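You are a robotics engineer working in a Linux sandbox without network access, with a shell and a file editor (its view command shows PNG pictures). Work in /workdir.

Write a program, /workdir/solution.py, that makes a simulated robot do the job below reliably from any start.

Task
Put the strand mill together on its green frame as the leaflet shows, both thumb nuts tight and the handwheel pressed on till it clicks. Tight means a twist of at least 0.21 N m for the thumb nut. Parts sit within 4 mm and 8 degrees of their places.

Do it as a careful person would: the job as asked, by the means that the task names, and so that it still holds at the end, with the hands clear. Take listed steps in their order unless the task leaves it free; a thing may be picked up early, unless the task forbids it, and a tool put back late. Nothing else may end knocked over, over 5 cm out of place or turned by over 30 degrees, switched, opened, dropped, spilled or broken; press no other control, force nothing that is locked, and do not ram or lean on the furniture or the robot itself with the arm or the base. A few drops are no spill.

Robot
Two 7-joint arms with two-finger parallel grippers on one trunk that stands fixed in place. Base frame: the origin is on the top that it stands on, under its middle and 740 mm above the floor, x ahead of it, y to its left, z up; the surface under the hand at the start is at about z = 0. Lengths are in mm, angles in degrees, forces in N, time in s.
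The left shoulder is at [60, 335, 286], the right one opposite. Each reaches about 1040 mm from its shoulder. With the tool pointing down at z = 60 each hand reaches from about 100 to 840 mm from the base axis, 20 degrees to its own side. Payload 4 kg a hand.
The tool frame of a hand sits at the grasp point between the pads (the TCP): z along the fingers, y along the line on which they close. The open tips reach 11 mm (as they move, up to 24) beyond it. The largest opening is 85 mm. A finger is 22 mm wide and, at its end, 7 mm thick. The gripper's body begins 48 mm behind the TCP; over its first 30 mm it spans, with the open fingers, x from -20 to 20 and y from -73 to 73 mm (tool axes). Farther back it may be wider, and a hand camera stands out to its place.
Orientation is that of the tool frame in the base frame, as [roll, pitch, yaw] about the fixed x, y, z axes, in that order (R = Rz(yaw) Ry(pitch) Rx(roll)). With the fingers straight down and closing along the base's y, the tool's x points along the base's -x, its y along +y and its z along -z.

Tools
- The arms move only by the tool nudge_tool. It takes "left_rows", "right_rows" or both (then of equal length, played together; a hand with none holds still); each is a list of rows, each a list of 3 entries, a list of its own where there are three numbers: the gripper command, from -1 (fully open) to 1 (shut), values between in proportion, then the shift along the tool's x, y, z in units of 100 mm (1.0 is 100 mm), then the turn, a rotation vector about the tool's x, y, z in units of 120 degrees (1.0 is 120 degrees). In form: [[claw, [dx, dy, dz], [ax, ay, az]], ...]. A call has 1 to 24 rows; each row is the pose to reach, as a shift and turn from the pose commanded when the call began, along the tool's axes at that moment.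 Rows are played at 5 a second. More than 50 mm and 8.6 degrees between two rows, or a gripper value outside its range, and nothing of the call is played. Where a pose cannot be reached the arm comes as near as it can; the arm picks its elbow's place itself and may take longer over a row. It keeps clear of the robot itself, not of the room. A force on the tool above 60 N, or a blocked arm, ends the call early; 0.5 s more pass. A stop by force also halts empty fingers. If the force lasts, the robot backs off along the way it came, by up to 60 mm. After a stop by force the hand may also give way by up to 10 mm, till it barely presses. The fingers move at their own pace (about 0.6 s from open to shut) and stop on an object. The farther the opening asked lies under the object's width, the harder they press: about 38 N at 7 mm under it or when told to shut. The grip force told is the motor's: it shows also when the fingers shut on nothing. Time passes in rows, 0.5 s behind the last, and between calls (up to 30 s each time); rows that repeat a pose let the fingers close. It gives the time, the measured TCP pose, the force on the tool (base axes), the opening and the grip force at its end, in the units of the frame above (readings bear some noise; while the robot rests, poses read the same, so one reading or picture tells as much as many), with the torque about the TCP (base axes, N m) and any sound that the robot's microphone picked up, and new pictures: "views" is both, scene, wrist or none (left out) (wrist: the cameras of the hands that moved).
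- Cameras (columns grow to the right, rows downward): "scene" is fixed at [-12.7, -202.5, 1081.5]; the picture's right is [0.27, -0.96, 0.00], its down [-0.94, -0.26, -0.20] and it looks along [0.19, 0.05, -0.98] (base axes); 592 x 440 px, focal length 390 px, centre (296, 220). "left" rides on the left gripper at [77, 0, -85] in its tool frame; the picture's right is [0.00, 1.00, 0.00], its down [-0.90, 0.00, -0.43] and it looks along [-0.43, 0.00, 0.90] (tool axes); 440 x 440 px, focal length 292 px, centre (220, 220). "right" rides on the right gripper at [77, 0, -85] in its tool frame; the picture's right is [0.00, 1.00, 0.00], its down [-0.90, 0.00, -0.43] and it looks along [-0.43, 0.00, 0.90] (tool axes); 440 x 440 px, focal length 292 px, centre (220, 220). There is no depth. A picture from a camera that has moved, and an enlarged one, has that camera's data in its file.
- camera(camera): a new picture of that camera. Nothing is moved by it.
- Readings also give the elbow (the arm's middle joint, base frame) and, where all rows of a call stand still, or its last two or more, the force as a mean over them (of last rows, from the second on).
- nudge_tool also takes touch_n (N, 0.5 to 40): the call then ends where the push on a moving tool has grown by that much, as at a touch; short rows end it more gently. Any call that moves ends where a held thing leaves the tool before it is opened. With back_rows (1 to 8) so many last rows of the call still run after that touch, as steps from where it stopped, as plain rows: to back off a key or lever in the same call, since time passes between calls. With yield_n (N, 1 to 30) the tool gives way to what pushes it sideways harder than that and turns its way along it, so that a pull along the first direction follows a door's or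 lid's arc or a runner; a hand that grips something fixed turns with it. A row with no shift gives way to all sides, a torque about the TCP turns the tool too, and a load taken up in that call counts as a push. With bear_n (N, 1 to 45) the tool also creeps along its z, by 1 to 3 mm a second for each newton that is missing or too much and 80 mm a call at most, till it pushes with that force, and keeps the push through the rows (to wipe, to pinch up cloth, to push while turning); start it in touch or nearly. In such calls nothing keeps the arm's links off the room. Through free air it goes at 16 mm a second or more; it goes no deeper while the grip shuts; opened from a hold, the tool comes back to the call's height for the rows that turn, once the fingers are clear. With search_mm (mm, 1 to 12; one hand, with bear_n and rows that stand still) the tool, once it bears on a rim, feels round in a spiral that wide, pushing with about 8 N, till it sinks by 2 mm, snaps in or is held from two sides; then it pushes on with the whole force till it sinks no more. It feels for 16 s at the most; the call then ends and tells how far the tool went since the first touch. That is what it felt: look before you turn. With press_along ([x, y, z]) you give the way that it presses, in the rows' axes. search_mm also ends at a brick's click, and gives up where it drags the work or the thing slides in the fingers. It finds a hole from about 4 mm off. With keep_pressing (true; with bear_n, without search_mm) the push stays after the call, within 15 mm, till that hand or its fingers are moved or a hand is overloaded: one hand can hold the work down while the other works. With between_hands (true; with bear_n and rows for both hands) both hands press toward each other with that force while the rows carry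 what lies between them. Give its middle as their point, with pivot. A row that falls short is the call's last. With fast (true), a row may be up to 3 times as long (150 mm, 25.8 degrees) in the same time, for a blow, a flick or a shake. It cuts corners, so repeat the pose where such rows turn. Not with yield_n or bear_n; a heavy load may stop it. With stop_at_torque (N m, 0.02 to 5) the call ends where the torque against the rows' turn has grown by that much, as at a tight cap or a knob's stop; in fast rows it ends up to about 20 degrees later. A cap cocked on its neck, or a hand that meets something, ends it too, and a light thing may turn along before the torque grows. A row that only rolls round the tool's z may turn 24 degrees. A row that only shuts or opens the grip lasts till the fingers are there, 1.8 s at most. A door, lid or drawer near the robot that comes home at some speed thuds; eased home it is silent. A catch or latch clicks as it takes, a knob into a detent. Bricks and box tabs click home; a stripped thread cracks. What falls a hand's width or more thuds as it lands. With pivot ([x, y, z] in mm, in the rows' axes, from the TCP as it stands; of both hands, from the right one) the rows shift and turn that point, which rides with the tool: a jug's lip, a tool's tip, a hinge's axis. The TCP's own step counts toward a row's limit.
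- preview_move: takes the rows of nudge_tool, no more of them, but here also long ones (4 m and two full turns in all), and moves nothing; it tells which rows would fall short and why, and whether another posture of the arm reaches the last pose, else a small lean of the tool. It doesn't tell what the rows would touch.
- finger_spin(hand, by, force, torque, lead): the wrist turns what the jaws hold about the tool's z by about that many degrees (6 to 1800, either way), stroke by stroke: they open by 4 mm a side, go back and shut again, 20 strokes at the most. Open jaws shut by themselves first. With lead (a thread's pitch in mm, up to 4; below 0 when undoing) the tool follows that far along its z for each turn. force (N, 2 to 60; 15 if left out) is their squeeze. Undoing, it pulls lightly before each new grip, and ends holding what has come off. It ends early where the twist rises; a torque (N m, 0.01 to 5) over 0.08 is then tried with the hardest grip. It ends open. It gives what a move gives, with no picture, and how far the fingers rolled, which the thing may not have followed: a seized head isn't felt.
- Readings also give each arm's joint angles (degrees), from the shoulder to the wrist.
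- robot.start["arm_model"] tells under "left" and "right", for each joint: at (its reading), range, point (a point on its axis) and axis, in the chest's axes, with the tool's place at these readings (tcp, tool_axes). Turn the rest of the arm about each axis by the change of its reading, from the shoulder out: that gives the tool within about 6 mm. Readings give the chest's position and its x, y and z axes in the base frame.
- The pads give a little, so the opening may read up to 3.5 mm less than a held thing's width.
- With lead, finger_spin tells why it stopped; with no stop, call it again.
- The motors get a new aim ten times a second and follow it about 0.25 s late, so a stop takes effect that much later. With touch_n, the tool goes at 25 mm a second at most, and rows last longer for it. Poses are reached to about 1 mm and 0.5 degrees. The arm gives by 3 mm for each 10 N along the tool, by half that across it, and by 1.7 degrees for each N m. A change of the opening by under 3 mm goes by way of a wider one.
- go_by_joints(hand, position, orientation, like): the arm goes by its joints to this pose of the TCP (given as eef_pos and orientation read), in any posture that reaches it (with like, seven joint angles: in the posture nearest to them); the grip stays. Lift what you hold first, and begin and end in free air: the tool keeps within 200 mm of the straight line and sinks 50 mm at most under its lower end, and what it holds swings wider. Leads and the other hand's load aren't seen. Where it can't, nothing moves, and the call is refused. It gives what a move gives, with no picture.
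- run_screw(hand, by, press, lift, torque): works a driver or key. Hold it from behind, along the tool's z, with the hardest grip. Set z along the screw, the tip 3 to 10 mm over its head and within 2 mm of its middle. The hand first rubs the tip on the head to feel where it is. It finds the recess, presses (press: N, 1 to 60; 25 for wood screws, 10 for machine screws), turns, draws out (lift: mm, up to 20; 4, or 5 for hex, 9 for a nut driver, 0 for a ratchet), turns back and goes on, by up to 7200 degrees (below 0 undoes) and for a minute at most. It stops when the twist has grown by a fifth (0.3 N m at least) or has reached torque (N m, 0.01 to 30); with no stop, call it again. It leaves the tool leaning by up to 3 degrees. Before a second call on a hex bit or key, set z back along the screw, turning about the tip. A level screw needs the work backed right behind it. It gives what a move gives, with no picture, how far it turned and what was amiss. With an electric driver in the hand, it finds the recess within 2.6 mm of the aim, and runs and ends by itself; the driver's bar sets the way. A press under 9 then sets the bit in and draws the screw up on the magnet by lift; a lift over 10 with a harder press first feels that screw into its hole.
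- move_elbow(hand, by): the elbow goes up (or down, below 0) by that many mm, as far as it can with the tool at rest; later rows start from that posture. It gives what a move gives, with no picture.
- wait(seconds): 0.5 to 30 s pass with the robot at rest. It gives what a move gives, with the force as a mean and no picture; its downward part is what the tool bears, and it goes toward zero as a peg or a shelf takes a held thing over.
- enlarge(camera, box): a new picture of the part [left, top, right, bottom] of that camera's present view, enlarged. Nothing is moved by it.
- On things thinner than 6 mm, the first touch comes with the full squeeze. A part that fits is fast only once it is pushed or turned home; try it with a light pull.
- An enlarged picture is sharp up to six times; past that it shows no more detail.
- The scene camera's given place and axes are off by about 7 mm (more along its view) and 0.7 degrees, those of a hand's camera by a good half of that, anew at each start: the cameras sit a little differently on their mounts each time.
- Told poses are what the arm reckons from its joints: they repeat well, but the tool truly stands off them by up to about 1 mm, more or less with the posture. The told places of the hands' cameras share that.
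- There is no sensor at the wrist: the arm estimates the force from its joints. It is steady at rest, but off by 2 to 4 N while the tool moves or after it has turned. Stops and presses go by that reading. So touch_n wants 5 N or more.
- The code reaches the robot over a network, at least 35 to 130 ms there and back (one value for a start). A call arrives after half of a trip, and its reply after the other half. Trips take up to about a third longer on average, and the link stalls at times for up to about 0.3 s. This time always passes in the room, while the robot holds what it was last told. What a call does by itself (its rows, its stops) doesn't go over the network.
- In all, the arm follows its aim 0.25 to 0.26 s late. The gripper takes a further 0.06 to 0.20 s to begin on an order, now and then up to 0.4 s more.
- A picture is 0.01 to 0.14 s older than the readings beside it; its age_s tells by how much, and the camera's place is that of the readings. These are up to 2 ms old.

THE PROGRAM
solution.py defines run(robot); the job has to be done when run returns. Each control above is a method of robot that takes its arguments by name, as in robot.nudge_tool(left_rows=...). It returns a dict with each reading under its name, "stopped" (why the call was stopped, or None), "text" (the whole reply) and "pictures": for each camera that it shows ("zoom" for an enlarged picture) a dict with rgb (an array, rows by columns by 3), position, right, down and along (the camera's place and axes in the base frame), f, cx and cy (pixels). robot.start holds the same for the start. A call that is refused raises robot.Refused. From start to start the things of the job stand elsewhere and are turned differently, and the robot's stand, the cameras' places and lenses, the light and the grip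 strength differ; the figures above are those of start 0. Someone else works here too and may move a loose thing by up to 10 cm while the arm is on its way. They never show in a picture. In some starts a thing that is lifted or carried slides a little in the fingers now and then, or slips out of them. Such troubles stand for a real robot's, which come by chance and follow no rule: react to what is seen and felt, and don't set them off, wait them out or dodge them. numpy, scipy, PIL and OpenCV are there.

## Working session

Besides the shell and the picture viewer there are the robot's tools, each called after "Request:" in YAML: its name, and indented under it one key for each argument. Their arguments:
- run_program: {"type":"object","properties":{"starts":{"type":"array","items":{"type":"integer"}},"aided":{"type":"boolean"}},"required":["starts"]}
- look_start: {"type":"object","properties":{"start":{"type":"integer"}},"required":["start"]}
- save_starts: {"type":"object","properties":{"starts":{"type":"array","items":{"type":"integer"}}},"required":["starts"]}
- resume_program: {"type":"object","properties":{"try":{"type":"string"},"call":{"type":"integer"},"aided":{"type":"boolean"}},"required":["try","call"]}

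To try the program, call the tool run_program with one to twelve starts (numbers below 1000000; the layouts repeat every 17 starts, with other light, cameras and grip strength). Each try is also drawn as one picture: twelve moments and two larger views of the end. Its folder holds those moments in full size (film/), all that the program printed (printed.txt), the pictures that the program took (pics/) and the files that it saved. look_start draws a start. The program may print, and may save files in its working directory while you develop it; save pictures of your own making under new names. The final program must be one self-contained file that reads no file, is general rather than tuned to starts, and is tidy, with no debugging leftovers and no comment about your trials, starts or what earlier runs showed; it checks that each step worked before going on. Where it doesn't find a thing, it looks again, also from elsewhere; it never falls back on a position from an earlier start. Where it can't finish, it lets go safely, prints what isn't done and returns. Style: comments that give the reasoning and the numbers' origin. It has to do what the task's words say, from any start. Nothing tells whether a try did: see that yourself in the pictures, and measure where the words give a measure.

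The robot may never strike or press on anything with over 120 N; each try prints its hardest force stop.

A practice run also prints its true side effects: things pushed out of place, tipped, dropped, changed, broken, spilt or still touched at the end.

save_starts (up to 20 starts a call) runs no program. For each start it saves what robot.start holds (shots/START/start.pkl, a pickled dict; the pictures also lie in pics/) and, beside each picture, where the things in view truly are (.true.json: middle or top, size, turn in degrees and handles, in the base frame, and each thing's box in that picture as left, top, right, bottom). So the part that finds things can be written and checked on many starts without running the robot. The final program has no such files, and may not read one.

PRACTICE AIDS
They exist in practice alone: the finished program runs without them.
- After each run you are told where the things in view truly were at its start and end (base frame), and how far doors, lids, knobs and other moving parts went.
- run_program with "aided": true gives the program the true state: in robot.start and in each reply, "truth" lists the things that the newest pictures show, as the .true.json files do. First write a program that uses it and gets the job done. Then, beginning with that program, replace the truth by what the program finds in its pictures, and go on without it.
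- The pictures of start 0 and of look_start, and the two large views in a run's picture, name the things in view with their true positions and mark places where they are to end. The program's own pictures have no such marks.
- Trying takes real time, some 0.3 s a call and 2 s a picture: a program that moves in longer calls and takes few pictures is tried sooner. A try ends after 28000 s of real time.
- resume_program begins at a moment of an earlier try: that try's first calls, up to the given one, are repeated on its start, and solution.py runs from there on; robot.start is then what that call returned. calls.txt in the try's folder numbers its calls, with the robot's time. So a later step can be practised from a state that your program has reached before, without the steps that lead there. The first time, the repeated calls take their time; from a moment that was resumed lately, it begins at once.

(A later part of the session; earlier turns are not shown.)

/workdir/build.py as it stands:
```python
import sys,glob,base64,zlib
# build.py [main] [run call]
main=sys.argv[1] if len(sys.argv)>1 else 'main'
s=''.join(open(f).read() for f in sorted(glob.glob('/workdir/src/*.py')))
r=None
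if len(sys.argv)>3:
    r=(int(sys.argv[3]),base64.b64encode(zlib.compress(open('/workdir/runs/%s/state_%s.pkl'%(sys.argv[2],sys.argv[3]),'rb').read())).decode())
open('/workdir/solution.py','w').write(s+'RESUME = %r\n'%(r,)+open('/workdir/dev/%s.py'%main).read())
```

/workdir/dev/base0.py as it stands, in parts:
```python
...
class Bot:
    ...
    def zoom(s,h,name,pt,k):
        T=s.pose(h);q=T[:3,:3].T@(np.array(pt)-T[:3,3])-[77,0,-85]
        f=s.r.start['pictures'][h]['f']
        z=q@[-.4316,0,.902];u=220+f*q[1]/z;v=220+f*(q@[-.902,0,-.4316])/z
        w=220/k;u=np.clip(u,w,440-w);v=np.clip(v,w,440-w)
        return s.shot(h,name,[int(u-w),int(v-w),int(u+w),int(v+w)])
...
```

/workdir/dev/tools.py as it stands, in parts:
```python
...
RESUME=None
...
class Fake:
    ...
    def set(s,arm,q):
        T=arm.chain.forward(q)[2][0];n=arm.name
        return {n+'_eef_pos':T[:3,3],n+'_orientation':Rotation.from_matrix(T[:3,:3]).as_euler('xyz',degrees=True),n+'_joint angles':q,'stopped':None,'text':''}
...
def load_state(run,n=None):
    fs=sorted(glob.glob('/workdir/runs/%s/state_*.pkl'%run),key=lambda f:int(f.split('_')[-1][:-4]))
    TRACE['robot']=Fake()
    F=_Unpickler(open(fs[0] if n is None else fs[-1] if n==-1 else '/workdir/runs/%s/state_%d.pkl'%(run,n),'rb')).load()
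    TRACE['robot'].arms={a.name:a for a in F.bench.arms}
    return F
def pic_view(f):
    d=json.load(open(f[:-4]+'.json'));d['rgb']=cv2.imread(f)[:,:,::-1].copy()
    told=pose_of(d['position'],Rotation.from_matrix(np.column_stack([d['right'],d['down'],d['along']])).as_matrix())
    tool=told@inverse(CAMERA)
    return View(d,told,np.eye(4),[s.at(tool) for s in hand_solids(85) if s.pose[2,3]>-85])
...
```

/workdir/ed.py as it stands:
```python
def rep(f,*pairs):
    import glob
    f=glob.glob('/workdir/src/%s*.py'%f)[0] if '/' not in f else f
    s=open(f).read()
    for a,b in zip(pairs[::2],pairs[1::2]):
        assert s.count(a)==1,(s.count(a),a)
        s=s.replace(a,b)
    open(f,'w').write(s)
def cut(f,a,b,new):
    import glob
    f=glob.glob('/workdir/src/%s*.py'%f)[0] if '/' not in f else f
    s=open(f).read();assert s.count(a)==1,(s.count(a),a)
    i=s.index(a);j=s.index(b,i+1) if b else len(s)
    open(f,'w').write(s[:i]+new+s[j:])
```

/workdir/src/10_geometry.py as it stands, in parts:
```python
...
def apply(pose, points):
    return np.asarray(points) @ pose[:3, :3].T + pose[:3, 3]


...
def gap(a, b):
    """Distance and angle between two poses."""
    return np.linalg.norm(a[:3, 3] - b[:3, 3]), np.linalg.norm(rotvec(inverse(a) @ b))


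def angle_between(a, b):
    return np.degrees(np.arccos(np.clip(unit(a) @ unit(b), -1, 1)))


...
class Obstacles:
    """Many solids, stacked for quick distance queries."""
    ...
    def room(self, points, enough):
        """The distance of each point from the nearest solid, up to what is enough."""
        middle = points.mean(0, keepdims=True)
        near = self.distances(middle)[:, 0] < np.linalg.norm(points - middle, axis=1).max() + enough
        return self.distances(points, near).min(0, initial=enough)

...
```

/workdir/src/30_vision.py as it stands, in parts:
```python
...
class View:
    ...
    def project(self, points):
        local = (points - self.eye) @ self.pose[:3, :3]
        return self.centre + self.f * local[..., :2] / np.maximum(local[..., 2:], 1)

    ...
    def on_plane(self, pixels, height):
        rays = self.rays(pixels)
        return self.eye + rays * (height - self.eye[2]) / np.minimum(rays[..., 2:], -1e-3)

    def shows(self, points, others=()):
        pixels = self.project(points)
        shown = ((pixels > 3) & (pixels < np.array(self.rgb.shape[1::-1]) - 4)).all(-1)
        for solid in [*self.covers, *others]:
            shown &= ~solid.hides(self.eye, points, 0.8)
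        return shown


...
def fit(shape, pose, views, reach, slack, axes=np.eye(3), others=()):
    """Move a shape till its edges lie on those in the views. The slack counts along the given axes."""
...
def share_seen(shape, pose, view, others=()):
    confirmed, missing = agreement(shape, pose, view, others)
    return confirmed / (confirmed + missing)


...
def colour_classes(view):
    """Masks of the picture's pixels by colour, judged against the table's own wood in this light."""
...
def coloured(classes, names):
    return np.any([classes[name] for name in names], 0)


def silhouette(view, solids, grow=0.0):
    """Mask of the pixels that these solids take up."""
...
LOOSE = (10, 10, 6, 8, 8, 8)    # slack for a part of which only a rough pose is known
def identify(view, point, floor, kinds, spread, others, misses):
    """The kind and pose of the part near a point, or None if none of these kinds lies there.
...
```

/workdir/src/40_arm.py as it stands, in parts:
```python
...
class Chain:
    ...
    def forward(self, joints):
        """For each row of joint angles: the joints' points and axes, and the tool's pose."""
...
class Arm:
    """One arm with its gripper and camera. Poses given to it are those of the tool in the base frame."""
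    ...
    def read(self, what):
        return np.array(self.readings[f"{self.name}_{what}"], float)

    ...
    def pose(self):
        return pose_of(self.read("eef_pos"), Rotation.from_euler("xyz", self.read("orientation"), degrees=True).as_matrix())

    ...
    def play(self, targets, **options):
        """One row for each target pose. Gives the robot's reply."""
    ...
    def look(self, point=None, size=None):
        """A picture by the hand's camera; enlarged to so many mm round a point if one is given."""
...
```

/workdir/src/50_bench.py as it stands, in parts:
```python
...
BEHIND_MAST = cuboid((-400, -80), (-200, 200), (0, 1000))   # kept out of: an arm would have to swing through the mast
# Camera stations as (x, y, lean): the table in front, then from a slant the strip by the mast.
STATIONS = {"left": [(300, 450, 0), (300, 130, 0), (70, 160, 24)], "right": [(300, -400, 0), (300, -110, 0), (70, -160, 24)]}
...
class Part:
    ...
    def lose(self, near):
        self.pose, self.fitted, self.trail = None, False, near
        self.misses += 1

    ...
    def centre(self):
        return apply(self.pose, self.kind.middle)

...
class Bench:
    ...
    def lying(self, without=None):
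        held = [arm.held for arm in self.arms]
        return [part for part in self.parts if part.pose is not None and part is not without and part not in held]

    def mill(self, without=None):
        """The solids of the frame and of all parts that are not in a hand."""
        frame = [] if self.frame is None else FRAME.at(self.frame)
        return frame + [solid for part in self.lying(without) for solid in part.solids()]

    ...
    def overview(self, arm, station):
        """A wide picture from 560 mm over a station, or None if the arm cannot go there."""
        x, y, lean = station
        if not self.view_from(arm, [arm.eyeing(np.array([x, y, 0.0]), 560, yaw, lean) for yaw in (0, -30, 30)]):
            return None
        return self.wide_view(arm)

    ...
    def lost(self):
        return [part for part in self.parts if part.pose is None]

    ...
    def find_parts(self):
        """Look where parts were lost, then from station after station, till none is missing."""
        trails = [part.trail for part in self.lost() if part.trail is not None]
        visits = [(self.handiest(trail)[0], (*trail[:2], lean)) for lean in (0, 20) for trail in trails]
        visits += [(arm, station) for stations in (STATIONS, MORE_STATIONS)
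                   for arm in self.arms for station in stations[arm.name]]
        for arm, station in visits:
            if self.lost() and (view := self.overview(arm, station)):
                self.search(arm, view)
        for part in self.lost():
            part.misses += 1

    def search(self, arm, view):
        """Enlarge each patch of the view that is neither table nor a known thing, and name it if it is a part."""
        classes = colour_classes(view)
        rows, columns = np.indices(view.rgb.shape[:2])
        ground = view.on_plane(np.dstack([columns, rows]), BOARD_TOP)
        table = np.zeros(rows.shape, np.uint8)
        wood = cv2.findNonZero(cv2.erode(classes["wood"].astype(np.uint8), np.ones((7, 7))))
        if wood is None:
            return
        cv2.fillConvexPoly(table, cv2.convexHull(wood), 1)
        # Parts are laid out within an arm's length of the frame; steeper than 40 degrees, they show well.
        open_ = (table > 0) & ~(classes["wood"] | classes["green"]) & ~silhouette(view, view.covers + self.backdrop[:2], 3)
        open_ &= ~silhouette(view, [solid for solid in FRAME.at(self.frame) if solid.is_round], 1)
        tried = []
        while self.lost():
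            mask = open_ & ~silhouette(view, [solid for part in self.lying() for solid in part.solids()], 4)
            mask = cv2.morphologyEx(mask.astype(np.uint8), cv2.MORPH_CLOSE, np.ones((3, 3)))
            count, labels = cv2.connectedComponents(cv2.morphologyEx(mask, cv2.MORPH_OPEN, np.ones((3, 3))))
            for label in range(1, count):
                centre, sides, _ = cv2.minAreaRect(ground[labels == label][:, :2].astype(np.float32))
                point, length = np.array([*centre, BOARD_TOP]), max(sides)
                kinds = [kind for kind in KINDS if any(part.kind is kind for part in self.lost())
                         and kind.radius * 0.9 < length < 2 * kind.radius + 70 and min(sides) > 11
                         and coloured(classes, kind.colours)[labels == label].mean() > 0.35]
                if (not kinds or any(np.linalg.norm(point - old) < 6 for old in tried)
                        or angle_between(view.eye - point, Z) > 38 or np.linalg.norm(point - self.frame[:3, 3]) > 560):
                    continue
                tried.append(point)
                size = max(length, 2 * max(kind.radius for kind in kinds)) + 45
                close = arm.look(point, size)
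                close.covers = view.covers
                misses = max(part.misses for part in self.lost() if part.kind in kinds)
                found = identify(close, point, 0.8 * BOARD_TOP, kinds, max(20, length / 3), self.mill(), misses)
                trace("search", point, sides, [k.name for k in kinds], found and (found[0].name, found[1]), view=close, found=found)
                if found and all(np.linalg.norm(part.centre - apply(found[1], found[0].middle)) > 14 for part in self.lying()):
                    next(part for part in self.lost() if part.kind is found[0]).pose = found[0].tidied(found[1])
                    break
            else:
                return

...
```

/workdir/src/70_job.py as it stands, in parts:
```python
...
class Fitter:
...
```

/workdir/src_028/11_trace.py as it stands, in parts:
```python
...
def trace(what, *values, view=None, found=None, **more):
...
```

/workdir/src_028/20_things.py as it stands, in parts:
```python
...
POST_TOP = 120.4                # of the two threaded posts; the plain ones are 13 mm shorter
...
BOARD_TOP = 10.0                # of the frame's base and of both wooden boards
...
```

View /workdir/runs/029_start113/film.png

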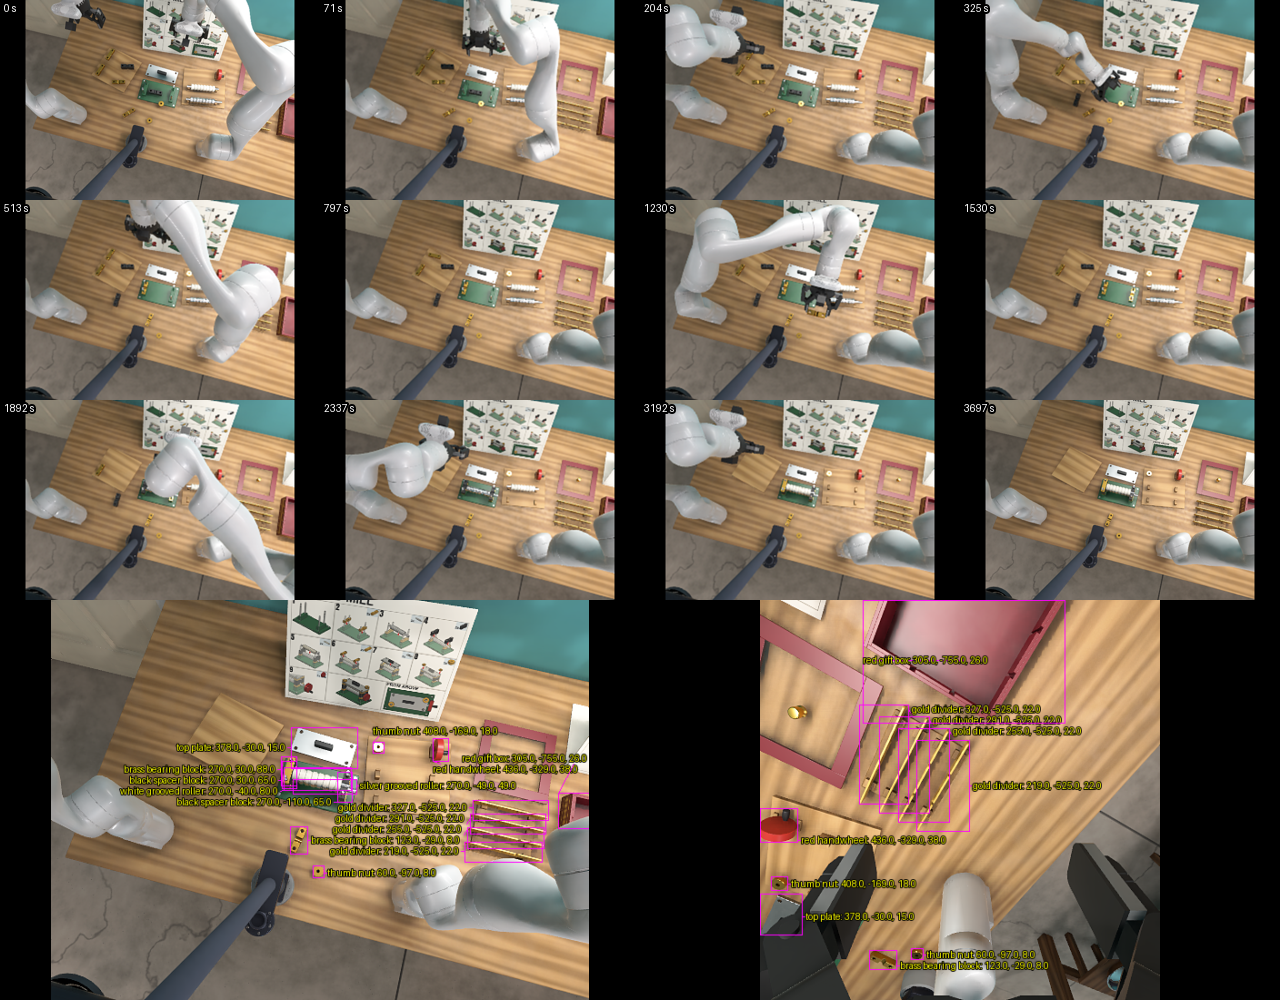

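```bash
cd /workdir && cat > tmp/slips.py <<'E'
exec(open('/workdir/dev/tools.py').read())
import re
for f in sorted(glob.glob('runs/02[3-8]_*/trace.txt')):
    run=f.split('/')[1];L=open(f).read().split('\n')
    for i,l in enumerate(L):
        if l.startswith('TROUBLE') and ('left the tool' in l or 'slipped' in l):
            m=re.match(r'try (\d+)',L[i+1])
            if not m: continue
            try: F=load_state(run,int(m.group(1)))
            except Exception as e: print(run,'?',e); continue
            for a in F.bench.arms:
                if a.held:
                    nxt=next((x for x in L[i:] if x.startswith('search') and '['+a.held.kind.name+' <' in x),'')
                    nxt=re.search(r'<.*>',nxt)
                    p=a.pose[:3,3]
                    print(run[:3]+run[9:],a.held.kind.name[:12],'from',a.held.centre.round(),'at',p.round(),'d',round(np.linalg.norm((p-a.held.centre)[:2])),'->',nxt and nxt.group(), nxt and round(np.linalg.norm(np.array(nxt.group()[1:].split()[:2],float)-p[:2])))
E
python3 tmp/slips.py; python3 - <<'E'
import glob,json,numpy as np
# which enlargements of the failed try were aimed at the block's true place?
for j in sorted(glob.glob('/workdir/runs/029_start113/pics/*zoom.json'),key=lambda f:int(f.split('/')[-1].split('_')[0])):
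    d=json.load(open(j));R=np.array([d['right'],d['down'],d['along']])
    out=[]
    for nm,P in (('block',[123,-29,8]),('nut',[60,-97,8])):
        q=(np.array(P)-d['position'])@R.T;px=q[:2]/q[2]*d['f']+[d['cx'],d['cy']]
        w=d.get('width',440)
        if q[2]>0 and np.abs(px-w/2).max()<w*0.25 and d['f']/q[2]>2.5: out.append(nm)
    if out: print(j.split('/')[-1][:-10]+':'+','.join(out),end=' ')
E
```

```text
0240 black spacer from [195. 176.  25.] at [195. 177. 124.] d 1 -> <185.0 176.6 21.4 | 1.1 -14.8 39.2> 10
0241 brass bearin from [90. 43.  8.] at [ 92.  59. 129.] d 16 -> <63.9 107.6 4.8 | -0.9 0.8 -98.7> 56
0247 thumb nut from [289. -71.  17.] at [282. -71. 135.] d 7 -> <278.3 -109.0 6.5 | -175.1 0.1 37.1> 38
0250 brass bearin from [  47. -202.    7.] at [  47. -202.  126.] d 0 -> <44.3 -196.2 3.5 | -91.0 0.6 -101.3> 7
02513 black spacer from [105.  -3.  15.] at [119. -17. 146.] d 20 -> <99.8 8.7 19.4 | -0.1 4.6 118.7> 32
02513 brass bearin from [207. 265.  16.] at [220.  37. 152.] d 228 -> <141.8 151.1 11.1 | 87.8 0.1 -70.8> 138
02513 brass bearin from [274. 144.  16.] at [274. 144. 128.] d 0 -> <282.7 189.6 15.1 | 89.7 -1.1 -168.0> 46
02516 brass bearin from [122.  62.   6.] at [177.  51. 148.] d 57 -> <131.6 43.8 9.4 | 172.3 2.7 159.4> 46
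02516 brass bearin from [131.  42.   7.] at [136.  54. 120.] d 14 -> <135.2 41.5 5.6 | 1.8 4.6 85.1> 13
0257 brass bearin from [149. 122.   7.] at [149. 122.  52.] d 1 -> <147.6 121.2 6.5 | -0.9 -4.1 -155.7> 2
0258 black spacer from [205.  96.  15.] at [205.  96.  66.] d 1 -> <202.8 96.5 14.2 | 2.1 1.6 89.2> 2
02618 black spacer from [324. 324.  25.] at [324. 324.  76.] d 0 -> <322.4 324.9 24.9 | 0.1 -0.6 60.1> 2
02621 thumb nut from [110. -21.   8.] at [111. -22. 126.] d 2 -> <53.2 -32.2 1.0 | 179.8 -0.6 1.7> 58
02622 black spacer from [212. -21.  25.] at [252. 204.  82.] d 229 -> <250.6 204.4 22.4 | -1.5 -0.6 -90.0> 1
02622 black spacer from [105.  19.  14.] at [244. -61. 241.] d 161 -> <98.3 -18.7 7.0 | 88.8 -0.1 -10.9> 152
02623 black spacer from [384.  97.  15.] at [298. 212. 182.] d 144 -> <363.9 183.0 5.3 | -88.3 8.4 171.7> 72
02623 brass bearin from [172. 664.  16.] at [171. 664. 129.] d 0 -> <150.9 705.8 11.5 | -4.3 -11.3 -27.6> 46
02623 brass bearin from [384.  97.   7.] at [384.  85.  47.] d 12 -> <382.9 93.9 5.0 | -0.5 -0.3 -179.0> 9
02623 brass bearin from [384.  93.   7.] at [336.  27. 232.] d 81 -> <362.3 45.5 10.9 | -178.1 12.6 -97.4> 32
02623 brass bearin from [363.  44.   6.] at [363.  44. 118.] d 1 -> <365.6 45.3 4.1 | 179.7 3.0 75.0> 3
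02721 thumb nut from [ 67. -99.   8.] at [ 66. -98. 127.] d 1 -> <65.5 -102.1 -0.8 | -179.3 0.6 -178.9> 4
02829 thumb nut from [151. -62.   8.] at [198. -13. 183.] d 68 -> <91.8 62.3 4.8 | -179.1 -0.0 180.0> 130
02829 thumb nut from [91. 66.  8.] at [103.  74. 264.] d 14 -> <91.0 75.0 3.2 | -179.7 0.6 -178.3> 12
02832 brass bearin from [227. 333.  16.] at [227. 332. 128.] d 1 -> <225.3 334.6 11.2 | 179.3 -3.2 -176.7> 3
02838 brass bearin from [432. 277.   6.] at [385. 102. 180.] d 182 -> <383.2 213.0 11.5 | 2.1 -11.8 168.1> 112
02838 top plate from [348.  27.  14.] at [323.  30. 254.] d 26 -> <329.5 32.4 -1.1 | 0.1 0.1 12.5> 7
089:block 452:nut 616:nut 
```

```bash
cd /workdir && cp -r src src_029 && python3 - <<'E'
from ed import rep
rep('50','''        for arm, station in visits:
            if self.lost() and (view := self.overview(arm, station)):
                self.search(arm, view)
        for part in self.lost():
            part.misses += 1
''','''        # A part that falls may knock another one away and come to lie in its place, so the known ones are in doubt too.
        doubted = [part for part in self.lying() if not part.fitted]
        for arm, station in visits:
            if self.lost() and (view := self.overview(arm, station)):
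                self.search(arm, view)
                for part in [part for part in doubted if self.lost() and self.shows_well(view, part)]:
                    doubted.remove(part)
                    if not self.is_still_there(arm, part):
                        part.lose(part.centre)
                        self.search(arm, view)
        for part in self.lost():
            part.misses += 1

    def shows_well(self, view, part):
        return (angle_between(view.eye - part.centre, Z) < STEEP
                and view.shows(apply(part.pose, part.kind.skin) + 2 * Z, self.mill(part)).mean() > 0.9)

    def is_still_there(self, arm, part):
        kind, others = part.kind, self.mill(part)
        view = arm.look(part.centre, 2 * kind.radius + 45)
        pose = fit(kind.shape, part.pose, [view], 4, LOOSE, others=others)
        trace("still", kind.name, pose, share_seen(kind.shape, pose, view, others), view=view, found=(kind, pose), others=others)
        return share_seen(kind.shape, pose, view, others) > 0.75 * kind.sure

    def accounted_for(self, view, classes):
        """Mask of the pixels that show known parts. One that stays missing may lie on top of these, and show by its colour."""
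        sought = {part.kind.colours[0] for part in self.lost() if part.misses > 1}
        return np.any([silhouette(view, part.solids(), 4) & ~coloured(classes, sought - set(part.kind.colours))
                       for part in self.lying()], 0)

    def ground_under(self, view, point):
        """Where a thing rests that is seen in front of this point: on the first known part in that line, if there is one."""
        line = np.linspace(view.on_plane(view.project(point), POST_TOP), point, 60)
        solids = [solid for part in self.lying() for solid in part.solids()]
        return next(iter(line[Obstacles(solids).room(line, 1.0) < 0]), point) if solids else point
''',
'''        # Parts are laid out within an arm's length of the frame; steeper than 40 degrees, they show well.
        open_ =''','''        open_ =''',
'''            mask = open_ & ~silhouette(view, [solid for part in self.lying() for solid in part.solids()], 4)
''','''            mask = open_ & ~self.accounted_for(view, classes)
''',
'''                        or angle_between(view.eye - point, Z) > 38 or np.linalg.norm(point - self.frame[:3, 3]) > 560):
                    continue
                tried.append(point)
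''','''                        or angle_between(view.eye - point, Z) > STEEP or np.linalg.norm(point - self.frame[:3, 3]) > NEARBY):
                    continue
                tried.append(point)
                point = self.ground_under(view, point)
''',
'identify(close, point, 0.8 * BOARD_TOP, kinds,','identify(close, point, point[2] - 2, kinds,',
'# Camera stations as','''STEEP = 38.0            # seen within so many degrees of upright, parts hardly hide each other
NEARBY = 560.0          # mm round the frame in which parts are looked for: an arm's length
# Camera stations as''')
E
cat > dev/stress.py <<'E'
E
cat dev/main.py > dev/stress.py; cat >> dev/stress.py <<'E'


# ---- practice only: let parts fall on purpose, to exercise the recovery
_take, _swing = Fitter.take, Arm.swing
DROP = {"at": None, "count": collections.Counter(), "rng": None}
ODDS = {"brass bearing block": .3, "black spacer block": .4, "thumb nut": .45, "silver roller": .5, "white roller": .5, "top plate": .5, "handwheel": .7}


def take(self, plan):
    _take(self, plan)
    DROP["rng"] = rng = DROP["rng"] or np.random.default_rng(int(np.asarray(TRACE["robot"].start["pictures"]["scene"]["rgb"]).sum()) if not RESUME else RESUME[0])
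    DROP["at"] = None
    if DROP["count"][id(plan.part)] < 1 and rng.random() < ODDS[plan.part.kind.name]:
        DROP["count"][id(plan.part)] += 1
        DROP["at"] = rng.choice([0, rng.uniform(0, 60), rng.uniform(0, 200)])


def swing(self, joints):
    if not self.held or DROP["at"] is None:
        return _swing(self, joints)
    at, DROP["at"] = DROP["at"], None
    tools = self.chain.forward(np.linspace(self.joints, joints, 200))[2]
    rows = [self.aim]
    for t in tools:
        if np.greater(gap(rows[-1], t), (20, 6)).any():
            rows.append(t)
    k = min(int(at / 20), len(rows) - 1)
    if k:
        self.play(rows[1:k + 1])
    self.opening = min(self.pinch + 10, 85)
    trace("DROP", self.held.kind.name, self.pose)
    self.play((rows[k + 1:k + 4] + [rows[min(k + 3, len(rows) - 1)]] * 3)[:4])
    self.play([self.aim] * 3)
    self.hover = self.aim[:3, 3]
    return "let fall on purpose"


Fitter.take, Arm.swing = take, swing
_print = print


def print(*a, **k):
    if k or not (str(a[0]).endswith(": done") or str(a[0]).endswith("on purpose")):
        _print(*a, **k)
E
python3 build.py stress && python3 - <<'E'
exec(open('/workdir/dev/tools.py').read())
F=load_state('028_start24',272);b=F.bench
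f=sorted(glob.glob('/workdir/runs/028_start24/pics/021_right.png'))[0]
v=pic_view(f);c=colour_classes(v)
m=b.accounted_for(v,c);print(m.shape,m.sum())
p=b.lying()[3];print(p.kind.name);p.lose(p.centre);p.misses=3
t=time.time();m=b.accounted_for(v,c);print(m.sum(),time.time()-t)
for q in b.lying(): print(q.kind.name,q.centre,b.ground_under(v,v.on_plane(v.project(q.centre),10)),b.shows_well(v,q))
for q in b.parts:q.pose=None
m=b.accounted_for(v,c);print(repr(m),repr(~m),b.ground_under(v,np.array([200.,0,10])))
E
```

```text
(440, 440) 13749
brass bearing block
12832 0.012934446334838867
brass bearing block [379.82 221.51  13.98] [378.77 217.12  21.23] True
brass bearing block [279.95 207.91  14.38] [280.21 203.93  21.23] True
brass bearing block [ 270.29 -160.     41.5 ] [ 270.98 -158.86   53.04] False
black spacer block [462.33 332.4   12.63] [459.8  325.47  21.23] False
black spacer block [375.8   68.8   22.49] [374.67  66.12  30.58] True
silver roller [270.2 -99.   49. ] [271.01 -99.26  62.39] True
white roller [ 275.4  -319.08   32.9 ] [ 276.11 -313.29   47.42] True
top plate [429.6  -70.87  13.25] [426.4  -71.82  26.84] True
thumb nut [ 450.51 -233.33    9.3 ] [ 448.79 -231.91   15.61] True
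thumb nut [276.   72.   17.5] [276.34  69.51  24.97] True
handwheel [ 363.86 -396.     37.03] [ 360.58 -381.05   64.26] True
np.False_ np.True_ [200.   0.  10.]
```

```bash
cd /workdir && python3 - <<'E'
from ed import rep
rep('50','''    def ground_under(self, view, point):
        """Where a thing rests that is seen in front of this point: on the first known part in that line, if there is one."""''',
'''    def ground_under(self, view, point, kinds):
        """Where a part of these kinds rests that is seen in front of a point: on the first other part in that line, if any."""''',
'''        solids = [solid for part in self.lying() for solid in part.solids()]
        return next(''','''        solids = [solid for part in self.lying() if part.kind not in kinds for solid in part.solids()]
        return next(''',
'self.ground_under(view, point)','self.ground_under(view, point, kinds)')
E
python3 build.py stress
```

```text
(no output)
```

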